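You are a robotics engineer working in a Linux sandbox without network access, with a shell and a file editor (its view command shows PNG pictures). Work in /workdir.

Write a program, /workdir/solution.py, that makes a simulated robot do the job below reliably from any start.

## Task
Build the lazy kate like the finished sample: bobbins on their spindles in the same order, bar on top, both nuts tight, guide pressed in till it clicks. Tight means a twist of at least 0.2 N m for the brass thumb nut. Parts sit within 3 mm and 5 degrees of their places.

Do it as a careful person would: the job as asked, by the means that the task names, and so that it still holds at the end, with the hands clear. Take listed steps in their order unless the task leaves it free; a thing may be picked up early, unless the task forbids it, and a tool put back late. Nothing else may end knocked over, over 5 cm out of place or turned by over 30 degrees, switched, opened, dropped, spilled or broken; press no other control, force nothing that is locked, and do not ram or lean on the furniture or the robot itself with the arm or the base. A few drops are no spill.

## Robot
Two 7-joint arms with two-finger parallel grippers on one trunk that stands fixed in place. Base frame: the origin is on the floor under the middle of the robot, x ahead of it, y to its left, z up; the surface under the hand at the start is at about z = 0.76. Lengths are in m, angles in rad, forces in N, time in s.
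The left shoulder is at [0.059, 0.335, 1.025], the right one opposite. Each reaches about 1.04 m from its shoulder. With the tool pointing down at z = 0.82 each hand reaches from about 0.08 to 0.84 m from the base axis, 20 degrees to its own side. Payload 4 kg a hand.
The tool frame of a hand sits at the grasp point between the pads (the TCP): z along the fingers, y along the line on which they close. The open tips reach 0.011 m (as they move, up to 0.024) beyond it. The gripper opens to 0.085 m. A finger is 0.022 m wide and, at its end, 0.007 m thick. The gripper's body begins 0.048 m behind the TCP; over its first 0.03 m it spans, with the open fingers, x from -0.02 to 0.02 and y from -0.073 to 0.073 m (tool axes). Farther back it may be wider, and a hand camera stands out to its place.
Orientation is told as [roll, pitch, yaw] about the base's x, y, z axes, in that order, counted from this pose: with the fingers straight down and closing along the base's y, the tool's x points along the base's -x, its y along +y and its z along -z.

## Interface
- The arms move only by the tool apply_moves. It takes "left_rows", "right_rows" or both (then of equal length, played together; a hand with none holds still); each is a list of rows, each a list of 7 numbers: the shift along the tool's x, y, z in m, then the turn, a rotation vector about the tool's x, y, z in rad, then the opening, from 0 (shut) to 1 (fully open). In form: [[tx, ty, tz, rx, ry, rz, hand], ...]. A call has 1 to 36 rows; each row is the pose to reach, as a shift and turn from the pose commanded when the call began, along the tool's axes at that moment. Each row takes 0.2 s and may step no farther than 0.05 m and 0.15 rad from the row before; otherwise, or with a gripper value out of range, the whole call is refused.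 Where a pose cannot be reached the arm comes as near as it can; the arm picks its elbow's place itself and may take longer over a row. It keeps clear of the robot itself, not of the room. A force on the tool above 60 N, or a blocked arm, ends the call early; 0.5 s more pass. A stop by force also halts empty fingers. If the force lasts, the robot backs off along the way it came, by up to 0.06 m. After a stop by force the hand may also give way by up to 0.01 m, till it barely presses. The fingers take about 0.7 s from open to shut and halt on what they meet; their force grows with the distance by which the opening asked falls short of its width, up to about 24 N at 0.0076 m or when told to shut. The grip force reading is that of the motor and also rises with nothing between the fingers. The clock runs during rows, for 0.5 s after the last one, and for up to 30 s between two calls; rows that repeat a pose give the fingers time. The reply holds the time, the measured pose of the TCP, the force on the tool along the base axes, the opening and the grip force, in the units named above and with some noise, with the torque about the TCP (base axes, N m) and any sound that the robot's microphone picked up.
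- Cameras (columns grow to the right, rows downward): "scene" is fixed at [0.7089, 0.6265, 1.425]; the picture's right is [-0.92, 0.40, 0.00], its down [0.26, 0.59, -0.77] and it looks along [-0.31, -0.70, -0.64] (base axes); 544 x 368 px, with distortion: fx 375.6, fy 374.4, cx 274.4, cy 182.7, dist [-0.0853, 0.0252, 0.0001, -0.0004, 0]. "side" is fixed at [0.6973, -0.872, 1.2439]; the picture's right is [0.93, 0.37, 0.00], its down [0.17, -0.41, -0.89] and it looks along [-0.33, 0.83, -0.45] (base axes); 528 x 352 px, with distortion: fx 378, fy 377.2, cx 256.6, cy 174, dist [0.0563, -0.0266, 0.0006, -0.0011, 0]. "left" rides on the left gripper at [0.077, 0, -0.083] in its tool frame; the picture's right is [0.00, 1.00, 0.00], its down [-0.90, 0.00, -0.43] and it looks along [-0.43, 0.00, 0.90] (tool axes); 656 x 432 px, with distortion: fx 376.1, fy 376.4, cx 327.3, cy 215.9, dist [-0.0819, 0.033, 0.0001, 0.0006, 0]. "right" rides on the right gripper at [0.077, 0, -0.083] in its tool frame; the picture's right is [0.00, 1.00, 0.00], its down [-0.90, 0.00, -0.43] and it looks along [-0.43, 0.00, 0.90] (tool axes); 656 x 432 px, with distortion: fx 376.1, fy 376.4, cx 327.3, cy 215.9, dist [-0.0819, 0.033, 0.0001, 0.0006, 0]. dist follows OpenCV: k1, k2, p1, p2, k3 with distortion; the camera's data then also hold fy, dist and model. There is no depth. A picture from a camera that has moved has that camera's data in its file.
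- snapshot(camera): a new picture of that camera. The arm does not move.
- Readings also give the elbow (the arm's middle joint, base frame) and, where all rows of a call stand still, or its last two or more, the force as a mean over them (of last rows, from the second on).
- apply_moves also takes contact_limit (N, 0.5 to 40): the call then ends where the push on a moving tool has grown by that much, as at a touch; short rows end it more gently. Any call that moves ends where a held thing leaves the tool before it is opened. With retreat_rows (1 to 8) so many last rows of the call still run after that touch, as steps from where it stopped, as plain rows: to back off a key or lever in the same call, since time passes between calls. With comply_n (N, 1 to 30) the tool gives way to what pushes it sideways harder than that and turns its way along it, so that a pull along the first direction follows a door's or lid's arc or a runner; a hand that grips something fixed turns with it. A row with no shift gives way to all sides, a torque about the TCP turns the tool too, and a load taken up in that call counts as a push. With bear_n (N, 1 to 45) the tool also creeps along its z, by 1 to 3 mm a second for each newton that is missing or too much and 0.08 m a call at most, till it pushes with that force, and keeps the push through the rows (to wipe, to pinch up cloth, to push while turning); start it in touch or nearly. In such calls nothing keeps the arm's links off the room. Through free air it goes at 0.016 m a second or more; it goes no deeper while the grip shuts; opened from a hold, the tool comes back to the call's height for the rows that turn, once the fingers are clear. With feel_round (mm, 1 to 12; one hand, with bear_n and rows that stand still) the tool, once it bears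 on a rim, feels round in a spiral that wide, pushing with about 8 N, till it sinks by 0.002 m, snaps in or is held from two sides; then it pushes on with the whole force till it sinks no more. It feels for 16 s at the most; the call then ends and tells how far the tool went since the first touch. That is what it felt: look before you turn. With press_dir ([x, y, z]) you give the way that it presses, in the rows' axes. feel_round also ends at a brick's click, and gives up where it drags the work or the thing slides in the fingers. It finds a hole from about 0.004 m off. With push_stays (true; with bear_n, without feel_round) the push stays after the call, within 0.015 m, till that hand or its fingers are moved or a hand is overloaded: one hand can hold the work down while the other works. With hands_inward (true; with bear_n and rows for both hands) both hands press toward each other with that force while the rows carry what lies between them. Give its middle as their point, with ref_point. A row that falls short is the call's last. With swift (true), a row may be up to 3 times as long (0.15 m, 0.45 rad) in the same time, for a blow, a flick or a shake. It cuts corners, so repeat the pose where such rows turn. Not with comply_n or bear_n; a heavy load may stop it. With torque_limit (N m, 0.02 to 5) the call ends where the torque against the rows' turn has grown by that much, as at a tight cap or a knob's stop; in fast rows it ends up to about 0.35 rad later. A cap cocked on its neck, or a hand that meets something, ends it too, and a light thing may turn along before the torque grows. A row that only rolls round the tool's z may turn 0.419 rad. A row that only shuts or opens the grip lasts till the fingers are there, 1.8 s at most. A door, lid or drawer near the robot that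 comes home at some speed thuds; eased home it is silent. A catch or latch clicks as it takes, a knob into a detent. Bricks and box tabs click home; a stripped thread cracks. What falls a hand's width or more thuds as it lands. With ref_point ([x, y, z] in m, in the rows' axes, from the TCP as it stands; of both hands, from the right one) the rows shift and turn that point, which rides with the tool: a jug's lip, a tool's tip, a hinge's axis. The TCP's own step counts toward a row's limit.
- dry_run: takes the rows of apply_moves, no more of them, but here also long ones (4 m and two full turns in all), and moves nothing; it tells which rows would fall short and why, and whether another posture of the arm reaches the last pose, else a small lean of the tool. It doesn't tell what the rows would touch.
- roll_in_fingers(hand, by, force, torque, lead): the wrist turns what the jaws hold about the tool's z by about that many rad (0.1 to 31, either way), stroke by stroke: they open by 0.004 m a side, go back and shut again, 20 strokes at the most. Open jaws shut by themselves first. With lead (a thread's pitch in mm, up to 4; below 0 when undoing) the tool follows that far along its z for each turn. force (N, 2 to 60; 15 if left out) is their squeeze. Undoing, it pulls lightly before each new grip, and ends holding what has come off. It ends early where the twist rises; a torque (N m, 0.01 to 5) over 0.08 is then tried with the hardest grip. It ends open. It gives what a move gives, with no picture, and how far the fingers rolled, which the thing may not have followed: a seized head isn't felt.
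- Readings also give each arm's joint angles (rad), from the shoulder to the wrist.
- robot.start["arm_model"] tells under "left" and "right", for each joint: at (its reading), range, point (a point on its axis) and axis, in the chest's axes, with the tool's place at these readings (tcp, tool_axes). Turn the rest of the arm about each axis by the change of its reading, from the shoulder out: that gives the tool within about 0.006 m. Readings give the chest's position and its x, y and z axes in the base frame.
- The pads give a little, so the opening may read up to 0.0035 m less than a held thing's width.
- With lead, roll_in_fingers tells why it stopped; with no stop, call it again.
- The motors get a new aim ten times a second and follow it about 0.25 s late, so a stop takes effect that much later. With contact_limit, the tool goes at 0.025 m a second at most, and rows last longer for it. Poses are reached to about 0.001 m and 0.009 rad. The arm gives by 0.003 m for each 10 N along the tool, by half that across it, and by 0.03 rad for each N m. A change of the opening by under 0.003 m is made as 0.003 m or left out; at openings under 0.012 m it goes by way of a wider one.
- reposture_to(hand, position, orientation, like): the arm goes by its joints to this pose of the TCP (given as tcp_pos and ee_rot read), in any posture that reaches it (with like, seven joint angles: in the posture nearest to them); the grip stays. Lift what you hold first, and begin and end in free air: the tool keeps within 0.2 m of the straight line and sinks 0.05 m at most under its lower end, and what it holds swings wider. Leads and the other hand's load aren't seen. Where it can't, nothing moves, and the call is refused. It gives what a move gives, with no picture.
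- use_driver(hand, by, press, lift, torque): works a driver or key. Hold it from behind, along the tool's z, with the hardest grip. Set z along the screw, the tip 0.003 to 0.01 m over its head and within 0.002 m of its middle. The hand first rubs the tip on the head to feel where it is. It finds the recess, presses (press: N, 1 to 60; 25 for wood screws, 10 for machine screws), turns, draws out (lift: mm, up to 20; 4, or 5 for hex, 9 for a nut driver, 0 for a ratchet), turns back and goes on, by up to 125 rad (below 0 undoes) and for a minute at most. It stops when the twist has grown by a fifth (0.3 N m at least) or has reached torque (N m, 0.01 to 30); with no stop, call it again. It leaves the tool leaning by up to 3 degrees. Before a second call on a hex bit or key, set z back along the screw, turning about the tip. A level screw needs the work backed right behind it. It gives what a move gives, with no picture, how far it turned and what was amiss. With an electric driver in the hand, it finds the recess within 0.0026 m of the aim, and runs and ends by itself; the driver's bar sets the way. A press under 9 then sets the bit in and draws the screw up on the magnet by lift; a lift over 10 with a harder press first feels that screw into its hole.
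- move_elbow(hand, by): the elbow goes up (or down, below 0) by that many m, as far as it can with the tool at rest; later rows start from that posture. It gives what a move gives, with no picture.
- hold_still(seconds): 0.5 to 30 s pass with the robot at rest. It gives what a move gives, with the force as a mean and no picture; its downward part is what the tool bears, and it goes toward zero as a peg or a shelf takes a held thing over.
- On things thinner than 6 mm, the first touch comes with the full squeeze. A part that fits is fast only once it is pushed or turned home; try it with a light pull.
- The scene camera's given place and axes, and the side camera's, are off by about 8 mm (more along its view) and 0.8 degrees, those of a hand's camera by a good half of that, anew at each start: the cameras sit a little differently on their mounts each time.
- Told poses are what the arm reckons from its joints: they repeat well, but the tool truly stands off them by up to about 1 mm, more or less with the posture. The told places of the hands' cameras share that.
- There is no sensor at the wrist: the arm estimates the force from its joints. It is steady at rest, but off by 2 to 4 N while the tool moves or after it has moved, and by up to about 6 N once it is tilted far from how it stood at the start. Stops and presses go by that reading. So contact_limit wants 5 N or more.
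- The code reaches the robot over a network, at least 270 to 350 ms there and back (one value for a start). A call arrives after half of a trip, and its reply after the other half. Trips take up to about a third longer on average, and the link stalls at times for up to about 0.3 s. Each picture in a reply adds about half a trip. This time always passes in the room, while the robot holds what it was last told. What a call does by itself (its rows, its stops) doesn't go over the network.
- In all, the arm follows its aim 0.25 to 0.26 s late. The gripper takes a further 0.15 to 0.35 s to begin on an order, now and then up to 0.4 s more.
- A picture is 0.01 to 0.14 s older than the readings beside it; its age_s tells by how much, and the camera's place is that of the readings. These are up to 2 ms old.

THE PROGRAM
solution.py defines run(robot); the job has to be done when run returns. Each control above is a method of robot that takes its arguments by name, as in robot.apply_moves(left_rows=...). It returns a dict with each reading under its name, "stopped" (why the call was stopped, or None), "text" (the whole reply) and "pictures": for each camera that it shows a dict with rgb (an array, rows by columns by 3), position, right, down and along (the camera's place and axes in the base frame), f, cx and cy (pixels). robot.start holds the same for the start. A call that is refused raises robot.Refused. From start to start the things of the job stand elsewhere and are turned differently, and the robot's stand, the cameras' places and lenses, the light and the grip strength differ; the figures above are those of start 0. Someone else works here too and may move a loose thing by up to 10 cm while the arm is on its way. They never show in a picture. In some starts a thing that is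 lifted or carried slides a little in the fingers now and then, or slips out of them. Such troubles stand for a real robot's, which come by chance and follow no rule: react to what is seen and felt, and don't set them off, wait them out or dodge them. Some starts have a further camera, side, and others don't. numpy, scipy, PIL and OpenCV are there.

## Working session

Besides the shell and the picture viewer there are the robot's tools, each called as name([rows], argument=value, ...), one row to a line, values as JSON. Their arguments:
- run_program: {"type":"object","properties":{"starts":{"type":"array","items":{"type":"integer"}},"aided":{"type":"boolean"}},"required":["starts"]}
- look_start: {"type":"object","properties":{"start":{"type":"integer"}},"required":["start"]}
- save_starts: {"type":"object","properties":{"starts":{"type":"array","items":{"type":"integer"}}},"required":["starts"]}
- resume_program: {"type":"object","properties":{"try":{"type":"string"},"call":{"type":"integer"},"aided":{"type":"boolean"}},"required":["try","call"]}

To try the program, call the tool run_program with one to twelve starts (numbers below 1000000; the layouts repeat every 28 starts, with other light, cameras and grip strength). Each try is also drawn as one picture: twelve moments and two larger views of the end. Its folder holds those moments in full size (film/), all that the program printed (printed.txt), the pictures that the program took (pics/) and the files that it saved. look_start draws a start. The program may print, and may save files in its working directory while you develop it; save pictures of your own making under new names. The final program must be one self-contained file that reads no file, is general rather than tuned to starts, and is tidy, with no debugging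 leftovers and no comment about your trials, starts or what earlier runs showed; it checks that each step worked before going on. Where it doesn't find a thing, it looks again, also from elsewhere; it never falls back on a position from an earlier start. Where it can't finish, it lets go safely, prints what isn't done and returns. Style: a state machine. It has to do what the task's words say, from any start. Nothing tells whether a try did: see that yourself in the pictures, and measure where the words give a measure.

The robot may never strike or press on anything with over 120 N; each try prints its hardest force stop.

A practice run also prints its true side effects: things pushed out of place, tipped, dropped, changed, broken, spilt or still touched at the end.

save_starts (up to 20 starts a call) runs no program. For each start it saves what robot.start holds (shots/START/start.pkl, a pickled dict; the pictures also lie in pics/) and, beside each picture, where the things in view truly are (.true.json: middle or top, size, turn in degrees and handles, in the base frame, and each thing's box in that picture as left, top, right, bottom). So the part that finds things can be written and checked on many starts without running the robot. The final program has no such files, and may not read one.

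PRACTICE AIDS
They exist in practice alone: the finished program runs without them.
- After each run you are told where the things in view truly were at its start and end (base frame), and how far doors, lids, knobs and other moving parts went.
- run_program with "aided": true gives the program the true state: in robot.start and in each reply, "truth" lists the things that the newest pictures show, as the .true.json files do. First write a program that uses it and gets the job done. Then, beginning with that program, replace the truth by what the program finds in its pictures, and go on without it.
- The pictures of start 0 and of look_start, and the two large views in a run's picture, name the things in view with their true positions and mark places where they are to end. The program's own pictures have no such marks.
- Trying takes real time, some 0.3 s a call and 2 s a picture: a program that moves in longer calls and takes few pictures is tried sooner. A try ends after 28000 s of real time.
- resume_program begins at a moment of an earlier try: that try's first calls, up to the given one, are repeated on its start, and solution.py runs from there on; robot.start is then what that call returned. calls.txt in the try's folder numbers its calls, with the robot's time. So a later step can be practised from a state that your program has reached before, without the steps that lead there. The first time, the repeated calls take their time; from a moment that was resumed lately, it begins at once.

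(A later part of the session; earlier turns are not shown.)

```bash
cd /workdir; cat dev/p6_bench.py
```

```text
# ---------------------------------------------------------------- what stands where

Resting = namedtuple("Resting", "height outline_heights axes freedom")
FLAT, UNEVEN, ASKEW = on_table(height=0.0007), on_table(height=0.003, lean=0.03), on_table(height=0.008, lean=0.15)
LEAST_SHARE = {"sample": 0.45, "stand": 0.5, "bobbin": 0.6, "bar": 0.55, "spindle": 0.6, "nut": 0.55, "guide": 0.5}


def lying(radius):
    return Resting(radius, [radius], LYING, UNEVEN)


def on_board(*restings):
    return [Resting(height + BOARD, np.add(outline, BOARD), *rest) for height, outline, *rest in restings]


LAID_OUT = {
    "sample": [Resting(BOARD, [BOARD], UPRIGHT, FLAT)],
    "stand": [Resting(STAND, [STAND], UPRIGHT, FLAT)],
    "bobbin": [Resting(0.049, [0.098], UPRIGHT, FLAT)],
    "bar": [Resting(0.007, [0.014], UPRIGHT, FLAT)],
    "spindle": [Resting(0.080, [0.153], UPRIGHT, on_table(height=0.001, lean=0.015))],
    "nut": [Resting(0.008, [0.016], UPRIGHT, FLAT), Resting(0.008, [0.012], TURNED_OVER, FLAT)],
    "guide": [Resting(height, [height + 0.028], UPRIGHT, on_table(height=0.007, lean=0.05))
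              for height in (0.028, 0.044)] + [lying(0.0095)],
}
FALLEN = {
    "bobbin": [lying(0.026), *on_board(lying(0.026), *LAID_OUT["bobbin"]),
               Resting(0.042, [0.032, 0.052], turn([0.0, 1.2, 0.0]), ASKEW)],
    "bar": [Resting(0.013, [0.026], LYING, ASKEW), Resting(0.015, [0.01, 0.024], turn([0.0, 0.8, 0.0]), ASKEW),
            Resting(0.027, [0.019, 0.034, 0.049], turn([0.16, 0.0, 0.0]), ASKEW),
            *on_board(*LAID_OUT["bar"], Resting(0.013, [0.026], LYING, UNEVEN))],
    "spindle": [lying(0.005), *on_board(lying(0.005)),
                Resting(0.023, [0.01, 0.023, 0.036], turn([0.0, 1.31, 0.0]), ASKEW)],
    "nut": [lying(0.0133), *on_board(*LAID_OUT["nut"], lying(0.0133))],
    "guide": on_board(lying(0.0095), Resting(0.028, [0.056], UPRIGHT, UNEVEN)),
}


class Seat:
    """A place on the base and the part that belongs there."""

    def __init__(self, name, kind, place):
        self.name, self.kind, self.home = name, kind, np.array(place, float)
        self.thread = None
        self.tried = self.filled = False
        self.fast = kind not in ("nut", "guide")
        self.setbacks, self.bumps, self.turned = 0, 0, 0.0

    def travel_left(self, ahead=0.0):
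        """How far a nut stands above the bar, once it has been turned further by that angle."""
        return NUT_TRAVEL * max(0.0, 1 - (self.turned + ahead) / THREAD_ANGLE) if self.kind == "nut" else 0.0

    @property
    def place(self):
        return Pose(self.home + self.travel_left() * UP, UPRIGHT)


def is_possible(thing, others, depth):
    """Whether the thing rests on something and reaches no deeper into anything; the stand has holes for that."""
    points = thing.surface(0.01)
    if any(other.kind == thing.kind and other.distance(thing.pose.p) < 0.002 for other in others):
        return False
    gaps = [(other.kind, other.distance(points).min()) for other in others]
    holder = "stand" if thing.kind in ("spindle", "guide") and is_upright(thing.pose) else None
    return (min([points[:, 2].min() - TABLE, *[gap for _, gap in gaps]]) < depth + 0.005
            and all(gap > -depth for kind, gap in gaps if kind != holder))


def search(kind, restings, wanted, views, known, area, hints=(), doubted=(), thread=None):
    """Up to the wanted number of things of this kind that the views bear out, the clearest first."""
    fits, found = [], []
    for resting in restings if wanted else ():
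        pose = Pose((TABLE + resting.height) * UP, resting.axes)
        model = Thing(kind, pose, None if is_upright(pose) else fallen_shape(kind, thread))
        poses = candidates(model, np.add(resting.outline_heights, TABLE), views, known, area, 50)
        starts = (model.at(pose) for pose in [*hints, *poses] if is_possible(model.at(pose), known, 0.009))
        for start in itertools.islice(starts, len(hints) + wanted + 5):
            result = fit(start, views, known, resting.freedom, (6, 4, 3, 2) if is_upright(pose) else (10, 6, 4, 3, 2))
            doubts = sum(part.kind == kind and part.distance(result.pose.p) < 0.008 for part in doubted)
            margin = result.share - LEAST_SHARE[kind] - 0.15 * doubts
            if margin > 0 and result.witnesses >= 2:
                fits.append(((margin + 0.1) * min(result.witnesses, 6), model.at(result.pose)))
    for _, thing in sorted(fits, key=lambda pair: -pair[0]):
        if len(found) < wanted and is_possible(thing, known + found, 0.004):
            found.append(thing)
    return found


class Bench:
    """What is known of the things on the table."""

    def __init__(self):
        self.base = None
        self.fixtures, self.loose, self.doubted = [], [], []
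        sides = ("right", "middle", "left")
        self.seats = [*[Seat(f"{side} spindle", "spindle", (0, y, 0.054)) for side, y in zip(sides, SLOTS)],
                      *[Seat(f"{side} bobbin", "bobbin", (0, y, 0.049)) for side, y in zip(sides, SLOTS)],
                      Seat("top bar", "bar", (0, 0, POST + 0.007)),
                      *[Seat(f"{side} nut", "nut", (0, y, POST + 0.022)) for side, y in zip(sides[::2], STUDS)],
                      Seat("thread guide", "guide", (-GUIDE_AHEAD, 0, 0.012))]

    def pose_of(self, seat):
        return compose(self.base.pose, seat.place)

    def things(self, without=None):
        built = [Thing(seat.kind, self.pose_of(seat)) for seat in self.seats if seat.filled and seat is not without]
        return [thing for thing in [self.base, *self.fixtures, *self.loose, *built] if thing and thing is not without]

    @property
    def edge(self):
        return self.base.pose.p[0] - TABLE_AHEAD

    def free_spots(self, things):
        """A few places on the table with room between them and the things."""
        offsets = itertools.product((-0.17, -0.145, -0.12, -0.09, -0.06), np.arange(-0.4, 0.5, 0.025), [0.01 - BOARD])
        spots = self.base.pose.p + np.array(list(offsets))
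        room = np.min([spots[:, 0] - self.edge - 0.02, *[thing.distance(spots) for thing in things]], axis=0)
        chosen = []
        for spot in spots[np.argsort(0.04 * norm(spots - self.base.pose.p) - np.minimum(room, 0.07))]:
            if len(chosen) < 6 and all(norm(spot - other) > 0.08 for other in chosen):
                chosen.append(spot)
        return chosen

    def ways_to_fill(self, seat, arms):
        """Plans that bring a part to the seat; else that turn it over, clear its neighbours away or draw it out."""
        parts, place = self.parts_for(seat), self.pose_of(seat)
        if not parts:
            raise StepFailed("the part was not found")
        for part in parts:
            part.room_wanted = 0.004 * seat.bumps
        direct = [plan_transfers(arms, part, place, self.things(part)) for part in parts]
        yield from best_few(heapq.merge(*direct, key=lambda pair: pair[0]), 6 * len(parts))
        for part in parts:
            others = self.things(part)
            yield from best_few(plan_detours(arms, part, place, others, self.free_spots(others), self.edge))
        points = np.vstack([part.surface(0.01) for part in parts])
        room = [Thing("room", Pose(part.pose.p, UPRIGHT), [rod(0.12, (-0.1, 0.1))]) for part in parts]
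        for gap, part in by_cost((part.distance(points).min() - 0.7 * (part.surface(0.01)[:, 2].max() - TABLE), part)
                                 for part in self.loose if part not in parts):
            others = self.things(part)
            if gap < 0.02:
                yield from (plan for plan, _ in best_few(plan_layings(arms, part, others, self.free_spots(others + room),
                                                                      self.edge)))
        for part in parts:
            if part.kind in ("bar", "nut") or not is_upright(part.pose):
                yield from best_few(plan_drags(arms, part, self.things(part), self.edge))

    def open_seats(self, kind):
        return [seat for seat in self.seats if seat.kind == kind and not seat.filled]

    def fit_base(self, views, extras, freedom, reaches=(8, 4, 2, 2)):
        """Fits the base together with all that is built on it."""
        built = [solid.moved(seat.place.p) for seat in self.seats if seat.filled for solid in SHAPES[seat.kind]]
        whole = Thing("base", self.base.pose, self.base.solids + built)
        return fit(whole, views, self.fixtures + self.loose + extras, freedom, reaches)

    def glimpse_base(self, view, extras, freedom):
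        """Where one view has the base, if it shows enough of it near its known place."""
        for reaches, least_share in (((5, 3, 2), 0.6), ((12, 7, 3, 2), 0.65)):
            seen = self.fit_base([view], extras, freedom, reaches)
            if seen.share > least_share and seen.points >= 40:
                return seen.pose
        return None

    def find_base(self, views):
        level = TABLE + BOARD
        poses = candidates(Thing("base", Pose(level * UP, UPRIGHT)), [level], views, [], WORK_AREA, 5)
        shares = [max(result.share * min(1.0, result.points / 120) for result in fit_singly(Thing("base", pose), views))
                  for pose in poses]
        if max(shares, default=0.0) < 0.5:
            raise StepFailed("the base was not found")
        self.base = Thing("base", poses[np.argmax(shares)])

    def follow_base(self, views):
        """Brings the base's place up to date; it may have been nudged or moved."""
        if self.fit_base(views, [], FLAT).share < 0.5:
            self.find_base(views)
        self.base.pose = self.fit_base(views, [], FLAT).pose

    def shows_part_on(self, seat, views, extras=()):
        place = self.pose_of(seat)
        result = fit(Thing(seat.kind, place), views, [*self.things(seat), *extras],
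                     on_table(0.002, 0.01, 0.003, 0.02), (8, 4, 2, 2))
        return result.share > 0.45 and norm(result.pose.p - place.p) < 0.0045

    def take_stock(self, views):
        """Finds the sample, the spindle stand and every part that is not on the base yet, fallen ones last."""
        before, self.fixtures, self.loose = self.fixtures, [], []
        area = (self.base.pose.p[0] + np.array([-0.27, 0.2]), WORK_AREA[1])
        for kind in ("sample", "stand"):
            old = [thing for thing in before if thing.kind == kind]
            hints = [thing.pose for thing in old]
            self.fixtures += search(kind, LAID_OUT[kind], 1, views, self.things(), area, hints) or old
        for kind in FALLEN:
            holes = [compose(stand.pose, Pose(np.array([0, y, 0.048]), UPRIGHT))
                     for stand in self.fixtures if (stand.kind, kind) == ("stand", "spindle") for y in STAND_SLOTS]
            self.loose += search(kind, LAID_OUT[kind], len(self.open_seats(kind)), views, self.things(), area,
                                 holes, self.doubted)
        self.tell_threads(views)
        for seat in self.seats:
            rivals = [seat] if seat.kind == "bobbin" else self.open_seats(seat.kind)
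            if not seat.filled and len(self.parts_for(seat)) < len(rivals) and (
                    seat.kind != "bobbin" or seat.thread is not None):
                self.loose += search(seat.kind, FALLEN[seat.kind], 1, views, self.things(), area, (),
                                     self.doubted, seat.thread)
                self.tell_threads(views)

    def tell_threads(self, views):
        """Notes the colours of the loose bobbins and of those in the sample."""
        for part in self.loose:
            if part.kind == "bobbin":
                part.thread = thread_colour(part.pose, views, self.things(part))
        for seat, sample in itertools.product(self.open_seats("bobbin"), self.fixtures):
            if sample.kind == "sample" and seat.thread is None:
                rest = Thing("sample", sample.pose, sample.solids[:-len(SLOTS)])
                beside = [Thing("bobbin", compose(sample.pose, other.place))
                          for other in self.seats if other.kind == "bobbin" and other is not seat]
                seat.thread = thread_colour(compose(sample.pose, seat.place), views,
                                            self.things(sample) + [rest] + beside)

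    def parts_for(self, seat):
        """The loose parts that would do for the seat; a bobbin has to match the sample's."""
        parts = [part for part in self.loose if part.kind == seat.kind]
        if seat.kind != "bobbin":
            return parts
        seats = [other for other in self.seats if other.kind == "bobbin"]
        if any(other.thread is None for other in seats):
            return []
        return [part for part in parts if part.thread is not None
                and min(seats, key=lambda other: norm(other.thread - part.thread)) is seat]


# ---------------------------------------------------------------- parts in the hand

def between_pads(kind, in_hand):
    """The pose in the hand once the pads have centred and squared the part."""
    axis = long_axis(kind, in_hand)
    return Pose(in_hand.p * [1, 0, 1], turn_onto(axis, axis * [1, 0, 1]) @ in_hand.R)


def pad_point(tool, kind):
    return to_world(tool, [0.0, 0.0, finger_reach(GRIP_WIDTH[kind]) - 0.015])


def in_fingers(tool, part):
    """Spread of the ways in which a held part may be off: it can slide and swing between the pads."""
    shifts, turns = tool.R * [0.003, 0.001, 0.003], tool.R * [0.01, 0.06, 0.01]
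    lever = part.pose.p - pad_point(tool, part.kind)
    return np.block([[shifts, np.cross(turns.T, lever).T], [np.zeros((3, 3)), turns]])


def knowledge(part, freedom, eye, others):
    """What a view from this eye tells about the ways in which the part may be off."""
    pixel = 1 / 376
    outline = outline_of(part, eye, others, pixel)
    points = to_world(part.pose, outline.points)
    effect = np.hstack([outline.outward, np.cross(points - part.pose.p, outline.outward)]) @ freedom
    effect /= 3 * pixel * norm(points - eye)[:, None]
    return effect.T @ effect


def plan_watch(observer, tool, part, target, eyes, things):
    """Poses for the free hand, first those that leave least doubt about the lower end of the part in the other."""
    freedom, points = in_fingers(tool, part), gripper_points(FULL_OPENING)
    known = np.eye(6) + sum(knowledge(part, freedom, eye, things) for eye in eyes)
    end = freedom[:3] + np.cross(freedom[3:].T, (lowest_point(part) - part.pose.p[2]) * UP).T
    options = []
    for azimuth, tilt, distance in itertools.product(ALL_ROUND, (0.7, 0.95, 1.2), (0.28, 0.35)):
        pose = view_pose(target, azimuth, tilt, distance)
        eye = to_world(pose, CAMERA_PLACE)
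        is_new = all(norm(unit(eye - target) - unit(used - target)) > 0.4 for used in eyes)
        if is_new and observer.strain(pose) < 2.0 and clearance(points, [pose], things + [part]) > 0.03:
            gain = knowledge(part, freedom, eye, things)
            doubt = np.sqrt(np.trace(end @ np.linalg.solve(known + gain, end.T)))
            options.append((2000 * doubt + observer.strain(pose), pose))
    return [pose for _, pose in sorted(options, key=lambda pair: pair[0])]


def fit_held(part, tool, views, others):
    """Fits the held part, if need be from starts at which it has slid or swung in the fingers."""
    best = fit(part, views, others, in_fingers(tool, part), (8, 4, 2, 2))
    pivot, least_share = pad_point(tool, part.kind), best.share + 0.06
    for drop, swing in itertools.product((0.0, 0.007, 0.014, 0.021, -0.007), (0.0, 0.12, -0.12, 0.28, -0.28)):
        if best.share > 0.93:
            break
        start = part.at(shifted(turned_about(part.pose, pivot, swing * tool.R[:, 1]), -drop * UP))
        result = fit(start, views, others, in_fingers(tool, start), (8, 4, 2, 2))
        if result.share > max(best.share, least_share):
            best = result
    return best
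```

```bash
cd /workdir; cat dev/p7_task.py
```

```text
# ---------------------------------------------------------------- the job

TIGHT, MOST_TWIST, PRESSING_FORCE, DRAGGING_FORCE = 0.2, 0.5, 30, 6
LEAST_DEPTH = {"spindle": 0.006, "bobbin": 0.012, "bar": 0.011, "nut": 0.004, "guide": 0.006}
MOST_SETBACKS = 6


class BadHold(StepFailed):
    """The part has to be taken anew."""


class Builder:
    """The state machine: each state is a method that returns the next one."""

    def __init__(self, robot):
        self.robot = robot
        self.arms = [Arm(robot, "left"), Arm(robot, "right")]
        self.bench = Bench()
        self.sweeps, self.fresh_views, self.doubts = 0, [], []
        self.seat = self.bench.seats[0]
        self.plan = self.trouble = None
        self.nut = self.stroke = None
        self.base_seen = False
        self.retries = self.misses = self.resisted = 0

    def run(self):
        state = self.get_ready
        while state:
            try:
                state = state()
            except (StepFailed, self.robot.Refused) as trouble:
                print(f"{self.seat.name}: {trouble}")
                self.trouble = trouble
                self.seat.setbacks += 1
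                state = None if self.seat.setbacks > MOST_SETBACKS + 2 else self.recover
        undone = [seat.name for seat in self.bench.seats if not (seat.filled and seat.fast)]
        print("; ".join(["Not done: " + ", ".join(undone) if undone else "The lazy kate is built", *self.doubts]))

    # -------- helpers

    def other(self, arm):
        return self.arms[1 - self.arms.index(arm)]

    def obstacles(self, arm):
        other = self.other(arm)
        return self.bench.things() + [other.gripper, other.wrist] + ([other.load] if other.held else [])

    def try_going(self, arm, goal):
        """Goes to the goal if there is a clear way that the arm can follow."""
        if norm(goal.p - arm.aim.p) + norm(turn_of(goal.R @ arm.aim.R.T)) < 0.005:
            return True
        route = plan_carry(arm, goal, self.bench.things(), self.bench.edge) if arm.held else []
        if not (route and arm.can_follow(route)):
            route = plan_route(arm, goal, self.obstacles(arm), max(arm.width, arm.opening))
            if not (route and arm.can_follow(route)):
                return False
        arm.travel(route)
        arm.keep_elbow_up()
        return True

    def go(self, arm, goal):
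        self.park(self.other(arm))
        if not self.try_going(arm, goal):
            self.park(arm)
            if not self.try_going(arm, goal):
                raise StepFailed(f"there is no clear way for the {arm.name} hand")

    def park(self, arm):
        """Withdraws a hand to its ready pose and posture, if need be once the other has made way."""
        other = self.other(arm)
        if norm(arm.ready.p - arm.aim.p) < 0.02 and not arm.is_contorted:
            return
        if not (self.try_going(arm, arm.ready)
                or (not other.held and self.try_going(other, other.ready) and self.try_going(arm, arm.ready))):
            arm.rise(max(0.0, 1.15 - arm.aim.p[2]))
            arm.reposture()
        elif arm.is_contorted:
            arm.reposture()

    def look_from(self, arm, poses):
        if not self.other(arm).held:
            self.park(self.other(arm))
        arm.opening = FULL_OPENING
        return [arm.look() for pose in poses if self.try_going(arm, arm.within_reach(pose, 0.02))]

    def sweep(self, middle, distances, zigzag):
        """Views from above, at these distances to each side of the middle, each time from other places."""
        shift = 0.04 * heading(2.4 * self.sweeps)[:2] * (self.sweeps > 1)
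        self.sweeps += 1
        views = []
        for arm in self.arms[::-1]:
            stops = [np.array([*(middle + shift + [zigzag * (-1) ** (i + self.sweeps), arm.side * distance]), TABLE])
                     for i, distance in enumerate(distances)]
            views += self.look_from(arm, [view_pose(stop, 0.0, 0.52, 0.41, 0.0) for stop in stops])
        return views

    def look_round_base(self, arm):
        middle = self.bench.base.pose.p - [0.016, 0.0, 0.0]
        ahead = bearing(middle - arm.shoulder)
        angles = ((0.9, 0.6, 0.17), (0.0, 0.35, 0.3), (-0.9, 0.6, 0.17), (0.0, 0.8, 0.0))
        return self.look_from(arm, [view_pose(middle, ahead + aside, tilt, 0.32, lead) for aside, tilt, lead in angles])

    def own_view(self):
        """The working hand's view, which also tells where the base stands for this hand."""
        arm, view = self.arm, self.arm.look()
        seen = self.bench.glimpse_base(view, [arm.load] if arm.held else [], on_table(0.002, 0.006, 0.0007))
        self.base_seen = seen is not None
        if seen:
            self.bench.base.pose = seen
        return view

    def side_view(self):
        """The free hand's view, tied to where the working hand has the base."""
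        arm, view = self.arm, self.other(self.arm).look()
        seen = self.bench.glimpse_base(view, [arm.gripper] + ([arm.load] if arm.held else []),
                                       on_table(0.003, 0.01, 0.0015, 0.003))
        if seen:
            view.told, view.slack = compose(compose(self.bench.base.pose, inverse(seen)), view.told), 0.0003
            self.base_seen = True
        return view

    def seated_pose(self):
        """Where the working hand has to be for the held part to sit on its seat."""
        arm, bench = self.arm, self.bench
        seated = plan_seating(arm, arm.held.kind, arm.held.pose, bench.pose_of(self.seat), bench.things(), arm.aim)[1]
        if seated is None:
            raise BadHold("the part cannot be seated as it is held")
        return seated

    def in_view(self):
        """The tool pose above the seat at which the held part stands out against the table."""
        height = ENTRY[self.seat.kind] + (0.045 if self.seat.kind == "spindle" else 0.016)
        return self.arm.within_reach(shifted(self.seated_pose(), height * UP))

    def locate_held(self):
        """Measures how the part sits in the fingers, as its own hand and, from two or three sides, the free one see it."""
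        arm, observer, part = self.arm, self.other(self.arm), self.arm.load
        things, target = self.bench.things() + [arm.gripper], (part.pose.p + self.bench.pose_of(self.seat).p) / 2
        wrists = [arm.wrist, arm.wrist.at(self.seated_pose())]
        views, observer.opening = [self.own_view()], FULL_OPENING
        if part.kind == "spindle":
            part, views = Thing("spindle", part.pose, HANGING_SPINDLE), []
        for looks in range(3):
            poses = plan_watch(observer, arm.pose, part, target, [view.camera.p for view in views], things + wrists)
            if any(self.try_going(observer, pose) for pose in poses[:12]):
                views.append(self.side_view())
            if looks:
                result = fit_held(part, arm.pose, views, things)
                if self.base_seen and result.share > 0.55 and result.witnesses >= 2:
                    break
        if not self.base_seen:
            raise StepFailed("the base is not where it was")
        if result.share > 0.4:
            arm.held.pose = compose(inverse(arm.pose), result.pose)

    def round_nut(self, angle, ahead=0.0):
        """The tool pose on the nut at that angle of the stroke, once the nut has been turned further by ahead."""
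        return shifted(turned_about(self.stroke[0], self.nut.pose.p, -angle * UP), self.seat.travel_left(ahead) * UP)

    def twist(self, begin, end, step, limit):
        """Turns the nut through a part of the stroke and lets go; tells whether it resisted with that torque."""
        def angle():
            return wrap(bearing(self.stroke[0].R[:, 1]) - bearing(arm.pose.R[:, 1]) - 1.5) + 1.5

        def steps(first, last, size):
            return np.linspace(first, last, int(abs(last - first) / size + 0.99) + 1)[1:]

        arm, seat = self.arm, self.seat
        arm.travel([self.round_nut(a) for a in steps(angle(), begin, STROKE_STEP)] or [self.round_nut(begin)])
        self.close_on("nut")
        resisted = arm.play([self.round_nut(a, a - begin) for a in steps(begin, end, step)], torque_limit=limit)
        seat.turned += angle() - begin
        arm.grip(release_opening("nut"))
        return resisted

    def close_on(self, kind):
        self.arm.grip(0.0)
        if not (-0.01 if kind == "bobbin" else -0.005) < self.arm.width - GRIP_WIDTH[kind] < 0.004:
            raise StepFailed(f"the fingers did not close on the {kind}")

    # -------- states

    def get_ready(self):
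        for arm in self.arms:
            arm.move(Pose(at_height(arm.aim.p, max(1.12, arm.aim.p[2])), arm.aim.R))
            arm.reposture()
        return self.find_base

    def find_base(self):
        self.bench.find_base(self.sweep(np.array([0.66, 0.0]), (0.2, 0.07) if self.sweeps else (0.1,), 0.0))
        return self.calibrate

    def calibrate(self):
        for arm in self.arms:
            views = self.look_round_base(arm)
            result = calibrate(arm.mount_error, self.bench.base, views)
            if result.share < 0.6 or result.witnesses < 3:
                arm.mount_error[:], self.bench.base = 0.0, None
                raise StepFailed(f"the {arm.name} camera could not be tied to the base")
            self.bench.base.pose = result.pose
            self.fresh_views += views
        return self.survey

    def survey(self):
        views = self.fresh_views or self.look_round_base(self.arm)
        self.fresh_views = []
        views += self.sweep(self.bench.base.pose.p[:2] + [-0.09, 0.04], (0.41, 0.29, 0.17, 0.05), 0.05)
        self.bench.follow_base(views)
        if self.seat.tried:
            self.seat.filled = self.bench.shows_part_on(self.seat, views)
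        self.bench.take_stock(views)
        return self.choose

    def choose(self):
        bench = self.bench
        unfinished = [seat for seat in bench.seats if not (seat.filled and seat.fast)]
        if not unfinished:
            return self.finish
        self.seat = unfinished[0]
        if self.seat.filled:
            return self.reach_nut if self.seat.kind == "nut" else self.press_on_top
        self.seat.turned = 0.0
        for arm in (self.arm, self.other(self.arm), self.arm):
            self.park(arm)
        for plan in bench.ways_to_fill(self.seat, self.arms):
            arm = plan.arm
            above = [arm.within_reach(Pose(at_height(pose.p, 1.0), pose.R), 0.01) for pose in (plan.grasp, plan.goal)]
            way = [*by_way_of(arm, arm.aim, above[0]), plan.grasp, *by_way_of(arm, *above), plan.goal]
            if (plan_route(arm, drawn_up(plan.grasp, APPROACH), self.obstacles(arm), plan.opening)
                    and arm.can_follow(along_route(way, 0.1, 0.3))):
                self.plan, self.arm = plan, arm
                return self.drag if plan.purpose == "drag" else self.pick
        raise StepFailed("the part cannot be reached")

    def pick(self):
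        arm, plan, part = self.arm, self.plan, self.plan.part
        arm.opening = plan.opening
        self.go(arm, drawn_up(plan.grasp, APPROACH))
        is_round = part.kind != "bar" and is_upright(part.pose)
        freedom = on_table(0.003, 0.001 if is_round else 0.03, 0.0005, 0.003)
        result = fit(part, [arm.look()], self.bench.things(part), freedom, (10, 5, 3, 2))
        self.bench.doubted.append(part)
        if result.share < (0.5 if is_upright(part.pose) else 0.35):
            raise StepFailed("the part is not where it was")
        change = compose(result.pose, inverse(part.pose))
        grasp, part.pose = compose(change, plan.grasp), result.pose
        self.plan = plan._replace(grasp=grasp, part_pose=compose(change, plan.part_pose))
        arm.settle(drawn_up(grasp, APPROACH), grasp.p)
        if arm.move(grasp, 0.01, contact_limit=8) and norm(arm.pose.p - grasp.p) > 0.003:
            self.seat.bumps += 1
            self.bench.doubted.remove(part)
            raise StepFailed("the fingers met something on the way down")
        self.close_on(part.kind)
        arm.held = Thing(part.kind, between_pads(part.kind, compose(inverse(arm.pose), self.plan.part_pose)))
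        self.bench.doubted.remove(part)
        self.bench.loose.remove(part)
        self.retries = self.misses = self.seat.bumps = 0
        arm.play([shifted(arm.aim, z * UP) for z in (0.003, 0.008, 0.014)])
        return self.set_down if plan.purpose == "lay" else self.carry

    def set_down(self):
        """Lays the part on the table, to be taken anew."""
        arm, plan = self.arm, self.plan
        self.go(arm, shifted(plan.goal, 0.015 * UP))
        arm.move(plan.goal, 0.003, contact_limit=7)
        self.bench.loose.append(arm.load)
        arm.held = None
        arm.grip(plan.opening)
        arm.rise(0.05)
        self.seat.setbacks += 0.5
        return self.survey if self.seat.setbacks <= MOST_SETBACKS else self.finish

    def drag(self):
        """Draws a part that cannot be grasped into the open; a bar on its side tips flat on the way."""
        arm, plan = self.arm, self.plan
        arm.opening = 0.0
        self.go(arm, drawn_up(plan.grasp, 0.03))
        arm.move(plan.grasp, 0.004, contact_limit=7)
        arm.bear_down(DRAGGING_FORCE)
        arm.move(shifted(arm.aim, plan.goal.p - plan.grasp.p), 0.0015, bear_n=DRAGGING_FORCE, press_dir=arm.downward)
        arm.rise(0.05)
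        self.seat.setbacks += 1
        return self.survey if self.seat.setbacks <= MOST_SETBACKS else self.finish

    def carry(self):
        self.seat.tried = True
        self.go(self.arm, self.in_view())
        return self.line_up

    def line_up(self):
        arm, kind = self.arm, self.seat.kind
        self.locate_held()
        if norm(turn_of(self.in_view().R @ arm.pose.R.T)) > 0.08:
            self.misses += 1
            if self.misses > 4:
                raise BadHold("the part does not keep its place in the fingers")
            return self.carry
        seated = self.seated_pose()
        hover = shifted(seated, (ENTRY[kind] + HOVER) * UP)
        hovering = arm.held.at(compose(hover, arm.held.pose))
        if not arm.can_follow(along_route([arm.aim, hover, shifted(seated, -0.005 * UP)], 0.02, 0.1)):
            self.park(self.other(arm))
        arm.settle(hover, at_height(hovering.pose.p, lowest_point(hovering)))
        self.plan = self.plan._replace(goal=seated)
        return self.insert

    def insert(self):
        arm, kind, seated = self.arm, self.seat.kind, self.plan.goal
        rise = release_rise(kind, seated, self.bench.things())[0] - 0.002 * (kind == "nut")

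        def is_on():
            return ENTRY[kind] - (arm.pose.p[2] - seated.p[2]) > LEAST_DEPTH[kind]

        arm.heard = ""
        arm.move(shifted(seated, rise * UP), 0.004, contact_limit=7)
        if not is_on():
            arm.bear_down(10, feel_round=4)
            if is_on():
                arm.move(Pose(at_height(arm.aim.p, seated.p[2] + rise), arm.aim.R), 0.004, contact_limit=7)
        if not is_on():
            arm.travel(between(arm.aim, self.in_view(), 0.006, 0.05))
            self.misses += 1
            if self.misses > 2:
                raise StepFailed("the part does not go on")
            return self.line_up
        return self.press if kind == "guide" else self.release

    def press(self):
        self.arm.bear_down(PRESSING_FORCE)
        self.arm.bear_down(2)
        self.seat.fast = "snap" in self.arm.heard or "click" in self.arm.heard
        return self.release

    def release(self):
        arm = self.arm
        arm.held = None
        arm.grip(release_opening(self.seat.kind))
        arm.rise(0.06)
        return self.check

    def check(self):
        bench, seat = self.bench, self.seat
        if not (bench.shows_part_on(seat, [self.own_view(), self.side_view()], [self.arm.gripper])
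                or bench.shows_part_on(seat, self.look_round_base(self.arm))):
            raise StepFailed("the part does not sit in its place")
        seat.filled = True
        return self.choose

    def press_on_top(self):
        """Presses a guide that stands in its hole but has not clicked with the shut fingertips."""
        arm, top = self.arm, to_world(self.bench.pose_of(self.seat), [0.0, 0.0, 0.028])
        on_top = touching(top, bearing(top - arm.shoulder) / 2, 0.6)
        self.seat.setbacks += 1
        if self.seat.setbacks > MOST_SETBACKS:
            return self.finish
        arm.opening = 0.0
        self.go(arm, shifted(on_top, 0.04 * UP))
        arm.move(on_top, 0.004, contact_limit=7)
        return self.press

    def reach_nut(self):
        """Brings the hand that has most room for turning round the nut, centred by its own camera."""
        bench, seat = self.bench, self.seat
        nut = Thing("nut", bench.pose_of(seat))
        home = nut.at(shifted(nut.pose, -seat.travel_left() * UP))
        arm, stroke = max([(arm, plan_stroke(arm, home, bench.things(seat))) for arm in self.arms],
                          key=lambda pair: len(pair[1]))
        if len(stroke) < 3:
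            raise StepFailed("there is no room to turn the nut")
        self.arm, self.resisted = arm, 0
        self.park(arm)
        arm.opening = release_opening("nut")
        self.go(arm, shifted(stroke[len(stroke) // 2], 0.05 * UP))
        seen = fit(nut, [arm.look()], bench.things(seat), on_table(0.002, 0.001), (8, 4, 2, 2))
        if seen.share < 0.5:
            raise StepFailed("the nut is not on its stud")
        shift = at_height(seen.pose.p - nut.pose.p, 0.0)
        self.nut, self.stroke = home.at(shifted(home.pose, shift)), [shifted(pose, shift) for pose in stroke]
        middle = self.round_nut(STROKE_STEP * (len(stroke) // 2))
        arm.settle(shifted(middle, 0.02 * UP), self.nut.pose.p)
        arm.move(middle, 0.01)
        return self.turn_nut

    def turn_nut(self):
        """One stroke; once the nut is down, the fingers slip on it with all the twist that they can give."""
        span = STROKE_STEP * (len(self.stroke) - 1)
        begin = 0.0 if self.seat.turned < THREAD_ANGLE else max(0.0, span / 2 - 0.6)
        self.twist(begin, span - begin, STROKE_STEP, MOST_TWIST)
        return self.try_nut if self.seat.turned > THREAD_ANGLE else self.turn_nut

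    def try_nut(self):
        """The nut counts as tight once it has twice withstood a short, slow turn with the twist that is asked for."""
        seat, middle = self.seat, STROKE_STEP * (len(self.stroke) - 1) / 2
        self.resisted += self.twist(middle - 0.14, middle + 0.14, 0.04, TIGHT)
        if self.resisted < 2 and seat.turned < THREAD_ANGLE + 4 * np.pi:
            return self.turn_nut
        self.arm.rise(0.05)
        if self.resisted < 2:
            if not self.bench.shows_part_on(seat, self.look_round_base(self.arm)):
                seat.turned = 0.0
                raise StepFailed("the nut has not come down on the bar")
            self.doubts.append(f"the twist of the {seat.name} could not be felt")
        seat.fast = True
        return self.choose

    def recover(self):
        """Frees the hands and picks the way to go on."""
        for arm in self.arms:
            arm.aim = arm.pose
            if not arm.held and arm.opening < arm.width + 0.003:
                arm.grip(min(FULL_OPENING, arm.width + 0.012))
        given_up = self.seat.setbacks > MOST_SETBACKS
        if self.arm.held:
            self.retries += 1
            is_stuck = given_up or self.retries > 2 or self.plan.purpose == "lay" or isinstance(self.trouble, BadHold)
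            return self.put_back if is_stuck else self.find_again
        self.park(self.arm)
        return self.finish if given_up else self.survey if self.bench.base else self.find_base

    def find_again(self):
        """With the part still in the hand and out of the way, the free hand looks for the base."""
        self.go(self.arm, shifted(self.plan.grasp, 0.04 * UP))
        self.bench.follow_base(self.look_round_base(self.other(self.arm)))
        return self.carry

    def put_back(self):
        arm = self.arm
        place = compose(self.plan.part_pose, inverse(arm.held.pose))
        if arm.strain(place) == np.inf or place.R[2, 2] > -0.3:
            place = self.plan.grasp
        self.go(arm, shifted(place, 0.04 * UP))
        if arm.move(place, 0.004, contact_limit=7) and arm.pose.p[2] > place.p[2] + 0.015:
            arm.bear_down(10, feel_round=4)
        arm.held = None
        return self.recover

    def finish(self):
        for arm in self.arms:
            self.park(arm)
        return None


def run(robot):
    Builder(robot).run()
```

```bash
cd /workdir; cat dev/z_log.py; cat dev/lib.py; cat tmp/chaos.py
```

```text
# ================================================================ development logging (not in the final file)
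import pickle, time, traceback
np.set_printoptions(precision=4, suppress=True, linewidth=220)
DEV = dict(n=0, truth={}, b=None, t=0.0, calls=0)
LOGF = open('log.txt', 'w')


def log(*a):
    print('[%d %.0fs]' % (DEV['calls'], DEV['t']), *a, file=LOGF); LOGF.flush()


def mm(v):
    return '(' + ','.join('%.1f' % x for x in np.asarray(v) * 1000) + ')'


NAMES = dict(base='lazy kate base', sample='finished sample', stand='spindle stand', spindle='wooden spindle', bobbin='bobbin', bar='top bar', nut='thumb nut', guide='thread guide')


def true_of(kind, p, T=None):
    c = [t for t in (T if T is not None else DEV.get('last') or []) if NAMES[kind] in t['name']]
    return min(c, key=lambda t: norm(np.array(t['centre']) - p)) if c else None


def vs(thing, T=None):
    t = true_of(thing.kind, thing.pose.p, T)
    if not t: return 'no truth'
    p = thing.pose.p
    if thing.kind in ('base', 'sample'): p = at_height(to_world(thing.pose, [-0.0215, 0, 0]), t['centre'][2])
    if thing.kind == 'stand': p = p - 0.016 * UP
    return 'err%s tilt %s/%.1f' % (mm(p - t['centre']), t.get('tilt'), np.degrees(np.arccos(min(1, abs(thing.pose.R[2, 2])))))


class Spy:
    def __init__(self, robot): self._r = robot
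    def __getattr__(self, name):
        f = getattr(self._r, name)
        if name in ('start', 'Refused'): return f
        def call(**kw):
            out = f(**kw); DEV['calls'] += 1; DEV['t'] = out.get('t', DEV['t'])
            if name == 'snapshot':
                DEV['last'] = out.get('truth'); DEV['pic'] = out['pictures'][kw['camera']]
                DEV.setdefault('all', []).extend(out.get('truth') or [])
            elif name == 'dry_run':
                if 'fall short' in out['text']: log('   dry', out['text'][:5], out['text'].split('(', 1)[1][:90].replace(' (1 is at the shoulder)', ''))
            else:
                h = 'left' if 'left_rows' in kw or kw.get('hand') == 'left' else 'right'
                opts = {k: v for k, v in kw.items() if 'rows' not in k and k not in ('position', 'orientation', 'like', 'press_dir')}
                if out['stopped'] or out.get('heard') or 'out of reach' in out['text'] or name in ('move_elbow', 'reposture_to') and DEV['calls'] > 5 or 'bear_n' in kw or DEV.get('verbose'):
                    log('   call' if name == 'apply_moves' else '   ' + name, h, opts, 'p', out[h + '_tcp_pos'], 'F', out[h + '_contact_force'], 'M', out[h + '_moment'], 'w', out[h + '_gripper_width'], (str(out['stopped'])[:18] + str(out['stopped'])[28:60] if out['stopped'] else '') + '', out.get('heard') or '', 'SHORT ' + out['text'].split('as the arm can:')[-1][:90] if 'out of reach' in out['text'] else '', out[h + '_joint angles'] if 'out of reach' in out['text'] else '')
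            return out
        return call


_look = Arm.look
def look(self):
    v = _look(self); b = DEV['b']
    things = [(t.kind, tuple(t.pose)) for t in b.bench.things()]
    pickle.dump(dict(pic=dict(DEV['pic']), cam=self.name, truth=DEV['last'], read={k: x for k, x in self.reading.items() if k != 'pictures'}, err=self.mount_error.copy(), things=things,
                     arms={a.name: (tuple(a.pose), a.width, a.held and (a.held.kind, tuple(a.held.pose))) for a in b.arms}), open('snap%03d_%s_%s.pkl' % (DEV['n'], self.name, DEV['state']), 'wb'))
    v.n = DEV['n']; DEV['n'] += 1
    return v
Arm.look = look

_fit = fit
def fit(thing, views, others, freedom, reaches=(5, 3, 2)):
    r = _fit(thing, views, others, freedom, reaches)
    if DEV['state'] not in ('survey', 'find_base', 'calibrate') and not DEV.get('quiet') and (thing.kind != 'base' or r.share < 0.6 or r.points < 40 or norm(r.pose.p - thing.pose.p) > 0.003):
        log('   ' + DEV['state'], thing.kind, [v.n for v in views], 'share %.2f n%d' % (r.share, r.points), 'moved', mm(r.pose.p - thing.pose.p), vs(thing.at(r.pose), DEV.get('all', [])[::-1][:25]))
    return r

_fit_held = fit_held
def fit_held(part, tool, views, others):
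    DEV['quiet'] = True; r = _fit_held(part, tool, views, others); DEV['quiet'] = False
    log('   held', part.kind, [v.n for v in views], 'share %.2f n%d' % (r.share, r.points), 'moved', mm((r.pose.p - part.pose.p)), 'rot', (turn_of(r.pose.R @ part.pose.R.T) @ tool.R).round(3).tolist(), vs(part.at(r.pose)))
    return r

_calibrate = calibrate
def calibrate(e, base, views):
    r = _calibrate(e, base, views); log('   calib', len(views), 'share %.2f' % r.share, e, vs(base.at(r.pose), DEV.get('all', [])[::-1])); return r


class Dumper(pickle.Pickler):
    def persistent_id(self, o):
        if isinstance(o, Spy): return 'robot'
        if isinstance(o, type) and globals().get(o.__name__) is o and o.__module__ == __name__: return o.__name__
        if isinstance(o, Exception): return 'none'


def restore(b, path):
    class Loader(pickle.Unpickler):
        def persistent_load(self, k): return b.robot if k == 'robot' else None if k == 'none' else globals()[k]
    b.__dict__.update(Loader(open(path, 'rb')).load()); name = path.rsplit('/', 1)[1][10:-4]
    DEV['calls'] = int(path.rsplit('/', 1)[1][5:9]); b.get_ready = getattr(b, name)


def wrap_state(name):
    f = getattr(Builder, name)
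    def g(self):
        DEV['state'] = name; DEV['b'] = self; t0 = time.process_time()
        if name in ('choose', 'carry', 'line_up', 'recover', 'insert', 'reach_nut', 'press'):
            for a in self.arms: a.reading = {k: v for k, v in a.reading.items() if k != 'pictures'}
            Dumper(open('state%04d_%s.pkl' % (DEV['calls'], name), 'wb')).dump({k: v for k, v in self.__dict__.items() if not callable(v) or k == 'robot'})
        if name == 'survey' and not self.fresh_views: DEV['all'] = []
        if name not in ('release', 'choose', 'carry', 'line_up', 'check', 'pick', 'insert', 'turn_nut', 'try_nut'): log(name.upper(), self.seat.name)
        try:
            nxt = f(self)
        except (StepFailed, self.robot.Refused) as e:
            log('!! FAILED', name, repr(e)[:200]); raise
        if name == 'survey':
            log('    stock', ' | '.join('%s %s' % (t.kind[:3], vs(t, DEV['all'][::-1])[3:].split(' ')[0] + ('' if is_upright(t.pose) else ' LYING')) for t in [self.bench.base] + self.bench.fixtures + self.bench.loose), [len(self.bench.parts_for(s)) for s in self.bench.seats[3:6]])
        if name == 'choose' and nxt in (self.pick, self.drag):
            p = self.plan; log('   plan', self.seat.name, p.arm.name, ('%s %s to %s' % (p.purpose.upper(), p.part.kind, p.goal.p)) * (p.purpose != 'seat'), 'from', p.part.pose.p, 'tilt %.2f az %.2f roll %.2f -> %.2f %.2f' % (np.arcsin(p.grasp.R[2, 0]), bearing(p.grasp.R[:, 0]), p.grasp.R[2, 1], np.arctan2(p.goal.R[2, 0], -p.goal.R[2, 2]), bearing(np.cross(UP, p.goal.R[:, 1]))))
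        if name == 'try_nut': log('   try_nut turned %.1f resisted %d ->' % (self.seat.turned, self.resisted), nxt.__name__, 'span', len(self.stroke), 'yaw', (true_of('nut', self.nut.pose.p) or {}).get('yaw'))
        if name == 'insert': log('   insert ->', nxt.__name__, 'left %.1f' % (1000 * (self.arm.pose.p[2] - self.plan.goal.p[2])))
        if time.process_time() - t0 > 12: log('   cpu %.0f' % (time.process_time() - t0))
        return nxt
    g.__name__ = name
    setattr(Builder, name, g)
for _n in STATES: wrap_state(_n)


def run(robot):
    DEV['state'] = ''
    try:
        b = Builder(Spy(robot)); DEV['b'] = b
        if 'prepare' in globals(): prepare(b)
        b.run()
        log('END', [s.name for s in b.bench.seats if not (s.filled and s.fast)])
    except Exception:
        log(traceback.format_exc())
    print('.' * 10)
import sys,glob,pickle,time,os; sys.path.insert(0,'/workdir')
from PIL import Image
for _f in sorted(glob.glob('/workdir/dev/p[1-7]_*.py')): exec(compile(open(_f).read(),_f,'exec'))
np.set_printoptions(precision=4,suppress=True,linewidth=200)
def save(im,p='/workdir/tmp/m.png'): Image.fromarray(np.clip(im,0,255).astype(np.uint8)).save(p)
def tool_pose(r,h): return Pose(np.array(r[h+'_tcp_pos']),Rotation.from_euler('xyz',r[h+'_ee_rot']).as_matrix()@np.diag([-1.,1,-1]))
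def mm(v): return '('+','.join('%.1f'%x for x in np.asarray(v)*1000)+')'
def rundir(run): return glob.glob(f'/workdir/runs/*{run}')[-1]
def load_view(f,err=None):
    s=pickle.load(open(f,'rb')); h=s['cam']; r=s['read']
    v=View(s['pic'],s['err'] if err is None else err[h],Thing('gripper',tool_pose(r,h),gripper_shape(r[h+'_gripper_width']))); v.name=os.path.basename(f)[4:-4]; v.hand=h; v.truth=s['truth']; v.read=r
    v.things=[Thing(k,Pose(*p)) for k,p in s.get('things',[])]; v.arms=s.get('arms'); return v
def snap(run,n,err=None): return load_view(glob.glob(rundir(run)+'/snap%03d*.pkl'%n)[0],err)
def load_run(run,upto=16):
    err={'left':np.zeros(6),'right':np.zeros(6)}; T=[]
    V=[load_view(f,err) for f in sorted(glob.glob(rundir(run)+'/snap*.pkl'))[:upto]]
    for v in V:
        for t in v.truth or []:
            if not any(o['name']==t['name'] and o['centre']==t['centre'] for o in T): T.append(t)
    return V,T,err
def hands_of(v):
    out={}
    for n,(p,w,held) in v.arms.items():
        out[n]=(Thing('gripper',Pose(*p),gripper_shape(w)), held and Thing(held[0],compose(Pose(*p),Pose(*held[1]))))
    return out
def overlay(v,things,others=(),k=2,crop=None,reach=2):
    im=cv2.resize(v.rgb,None,fx=k,fy=k,interpolation=cv2.INTER_CUBIC).clip(0,255).astype(np.uint8)
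    for t in things:
        for m in match(t,[v],[x for x in [*things,*others] if x is not t],reach):
            uv=v.project(to_world(t.pose,m.outline.points)); ok=m.found&(norm(uv-m.edge)<1)
            for p,g in zip(uv,ok): cv2.circle(im,tuple(np.round(((p+.5)*k-.5)*16).astype(int)),18,(0,255,0) if g else (255,0,0),-1,cv2.LINE_AA,4)
    if crop is not None:
        c=v.project(crop[0])*k; w,h=crop[1]; im=cv2.getRectSubPix(im,(w,h),tuple(map(float,c)))
    return cv2.putText(im,v.name,(5,18),0,0.5,(0,255,0),1)
def grid(ims,cols):
    ims=list(ims)
    while len(ims)%cols: ims.append(ims[0]*0)
    return np.vstack([np.hstack(ims[i:i+cols]) for i in range(0,len(ims),cols)])
RUNS=['013_start%d'%i for i in (113,114,116,117,119,120,122,124,126,128,130,139)]
def tru(T,name): return [np.array(t['centre']) for t in T if name in t['name']]
def load_state(path):
    class L(pickle.Unpickler):
        def persistent_load(self,k): return None if k in('robot','none') else globals()[k]
    b=Builder.__new__(Builder); b.__dict__.update(L(open(path,'rb')).load()); return b
def stock(s,n,run='027'):
    d=pickle.load(open(f'/workdir/runs/{run}_start{s}/stock{n:02d}.pkl','rb')); d['views']=[snap(f'{run}_start{s}',k) for k in d['snaps']]
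    d['fixed']=[Thing(k,Pose(*p)) for k,p in d['fixed']]; return d
def best_view(views,c):
    ok=[v for v in views if v.contains(v.project(c),70) and v.uncovered[tuple(v.project(c)[::-1].astype(int))]] or views
    return min(ok,key=lambda v:norm((v.camera.p-c)[:2])+0.5*norm(v.camera.p-c))

import random
CH = dict(done=set(), rng=None, f=open('chaos.txt', 'w'))
MOST_SETBACKS = 5
def clog(*a):
    print('[%d]' % DEV['calls'], *a, file=CH['f']); CH['f'].flush(); log('  CHAOS', *a)

_carry = Builder.carry
def carry(self):
    arm = self.arm
    if CH['rng'] is None: CH['rng'] = random.Random(int(1e6 * abs(self.bench.base.pose.p[1])) + SEED)
    if self.seat.name not in CH['done']:
        CH['done'].add(self.seat.name)
        if CH['rng'].random() < SHARE:
            DEV['state'] = 'carry'; self.seat.tried = True
            self.park(self.other(arm))
            route = plan_carry(arm, self.in_view(), self.bench.things(), self.bench.edge)
            if route and arm.can_follow(route):
                k = min(len(route) - 1, int(len(route) * CH['rng'].uniform(0.1, 1.1)))
                if k > 20: arm.play(route[:k - 10]); route = route[k - 10:]; k = 10
                route = (route + [route[-1]] * 4)[:k + 5]
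                rows = arm.rows(route); kind = arm.held.kind
                for r in rows[max(0, k - 2):]: r[6] = min(1.0, (GRIP_WIDTH[kind] + 0.016) / FULL_OPENING)
                part = arm.held.at(compose(route[k], arm.held.pose))
                arm.reading = self.robot.apply_moves(**{arm.name + '_rows': rows}); arm.held = None; arm.opening = rows[-1][6] * FULL_OPENING
                clog('DROP', self.seat.name, 'at', (part.pose.p - self.bench.base.pose.p).round(3)[:2], 'h %.3f' % (lowest_point(part) - TABLE))
                self.seat.setbacks -= 1
                raise StepFailed('chaos drop')
    return _carry(self)
carry.__name__ = 'carry'; Builder.carry = carry

def true_pose(kind, t, views, others):
    c, tilt, yaw = np.array(t['centre']), np.radians(t['tilt']), np.radians(t['yaw'])
    ways = [turn((yaw + a) * UP) @ turn(np.eye(3)[ax] * tilt) for a in (0, np.pi / 2, np.pi, -np.pi / 2) for ax in ((0, 1) if kind == 'bar' else (0,))]
    rs = [_fit(Thing(kind, Pose(c, R)), views, others, on_table(0.001, 0.1, 0.001, 0.02), (5, 3, 2)) for R in ways]
    best = max(range(len(rs)), key=lambda i: rs[i].share + (0.05 if i % 2 == 0 and kind != 'bar' else 0))
    return Pose(c, rs[best].pose.R), rs[best].share

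_take_stock = Bench.take_stock
def take_stock(self, views):
    _take_stock(self, views)
    T = []
    for t in DEV.get('all', [])[::-1]:
        kind = next((k for k in GRIP_WIDTH if NAMES[k] in t['name']), None)
        if kind and not any(o['name'] == t['name'] and norm(np.subtract(o['centre'], t['centre'])) < 0.006 for _, o in T): T.append((kind, t))
    if not T: return
    T = [(k, t) for k, t in T if not any(s.filled and s.kind == k and norm(self.pose_of(s).p - t['centre']) < 0.01 for s in self.seats)]
    CH['n'] = CH.get('n', 0) + 1
    pickle.dump(dict(snaps=[v.n for v in views], truth=T, loose=[(t.kind, tuple(t.pose)) for t in self.loose], fixed=[(t.kind, tuple(t.pose)) for t in self.things() if t not in self.loose],
                     threads=[s.thread for s in self.seats[3:6]], filled=[s.filled for s in self.seats]), open('stock%02d.pkl' % CH['n'], 'wb'))
    def same(part, k, t): return part.kind == k and norm(part.pose.p - t['centre']) < 0.005 and (abs(np.degrees(np.arccos(np.clip(part.pose.R[2, 2], -1, 1))) - t['tilt']) < 15 or k not in ('nut', 'guide'))
    def tell(t): return '%s %s z%.3f tilt %d' % (t['name'], (np.array(t['centre']) - self.base.pose.p).round(3)[:2], t['centre'][2] - TABLE, t['tilt'])
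    for part in list(self.loose):
        if not any(same(part, k, t) for k, t in T):
            clog('  FALSE', part.kind, (part.pose.p - self.base.pose.p).round(3))
    for k, t in T:
        if not any(same(part, k, t) for part in self.loose):
            share = 0
            clog('  MISS', CH['n'], tell(t), 'share %.2f' % share)
            if False:
                part = Thing(k, pose); part.thread = thread_colour(pose, views, self.things()) if k == 'bobbin' else None
                part.told = True; self.loose.append(part)
        elif k == DEV['b'].seat.kind and t['tilt'] > 10: clog('  found', CH['n'], tell(t))
Bench.take_stock = take_stock

_fit2 = fit
def fit(thing, views, others, freedom, reaches=(5, 3, 2)):
    r = _fit2(thing, views, others, freedom, reaches)
    if DEV['state'] == 'pick' and getattr(thing, 'told', False) and r.share < 0.5: return r._replace(pose=thing.pose, share=0.5)
    return r

_finish = Builder.finish
def finish(self):
    left = [s for s in self.bench.seats if not (s.filled and s.fast)]
    if left:
        clog('GIVEN UP', self.seat.name, self.trouble)
        gone = [self.seat] + [s for s in left if s.kind == 'bobbin' and self.seat.kind == 'spindle' and s.home[1] == self.seat.home[1]] + [s for s in left if s.kind == 'nut' and self.seat.kind == 'bar']
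        for s in gone: s.filled = s.fast = True; s.tried = False; s.home = s.home + [0.0, 5.0, 0.0]
        self.sweeps += 1
        return self.survey
    return _finish(self)
finish.__name__ = 'finish'; Builder.finish = finish

_reach_nut = Builder.reach_nut
def reach_nut(self):
    if SKIP_NUTS:
        self.seat.fast = True
        return self.choose
    return _reach_nut(self)
reach_nut.__name__ = 'reach_nut'; Builder.reach_nut = reach_nut
SEED, SHARE, SKIP_NUTS = 1, 0.7, True
```

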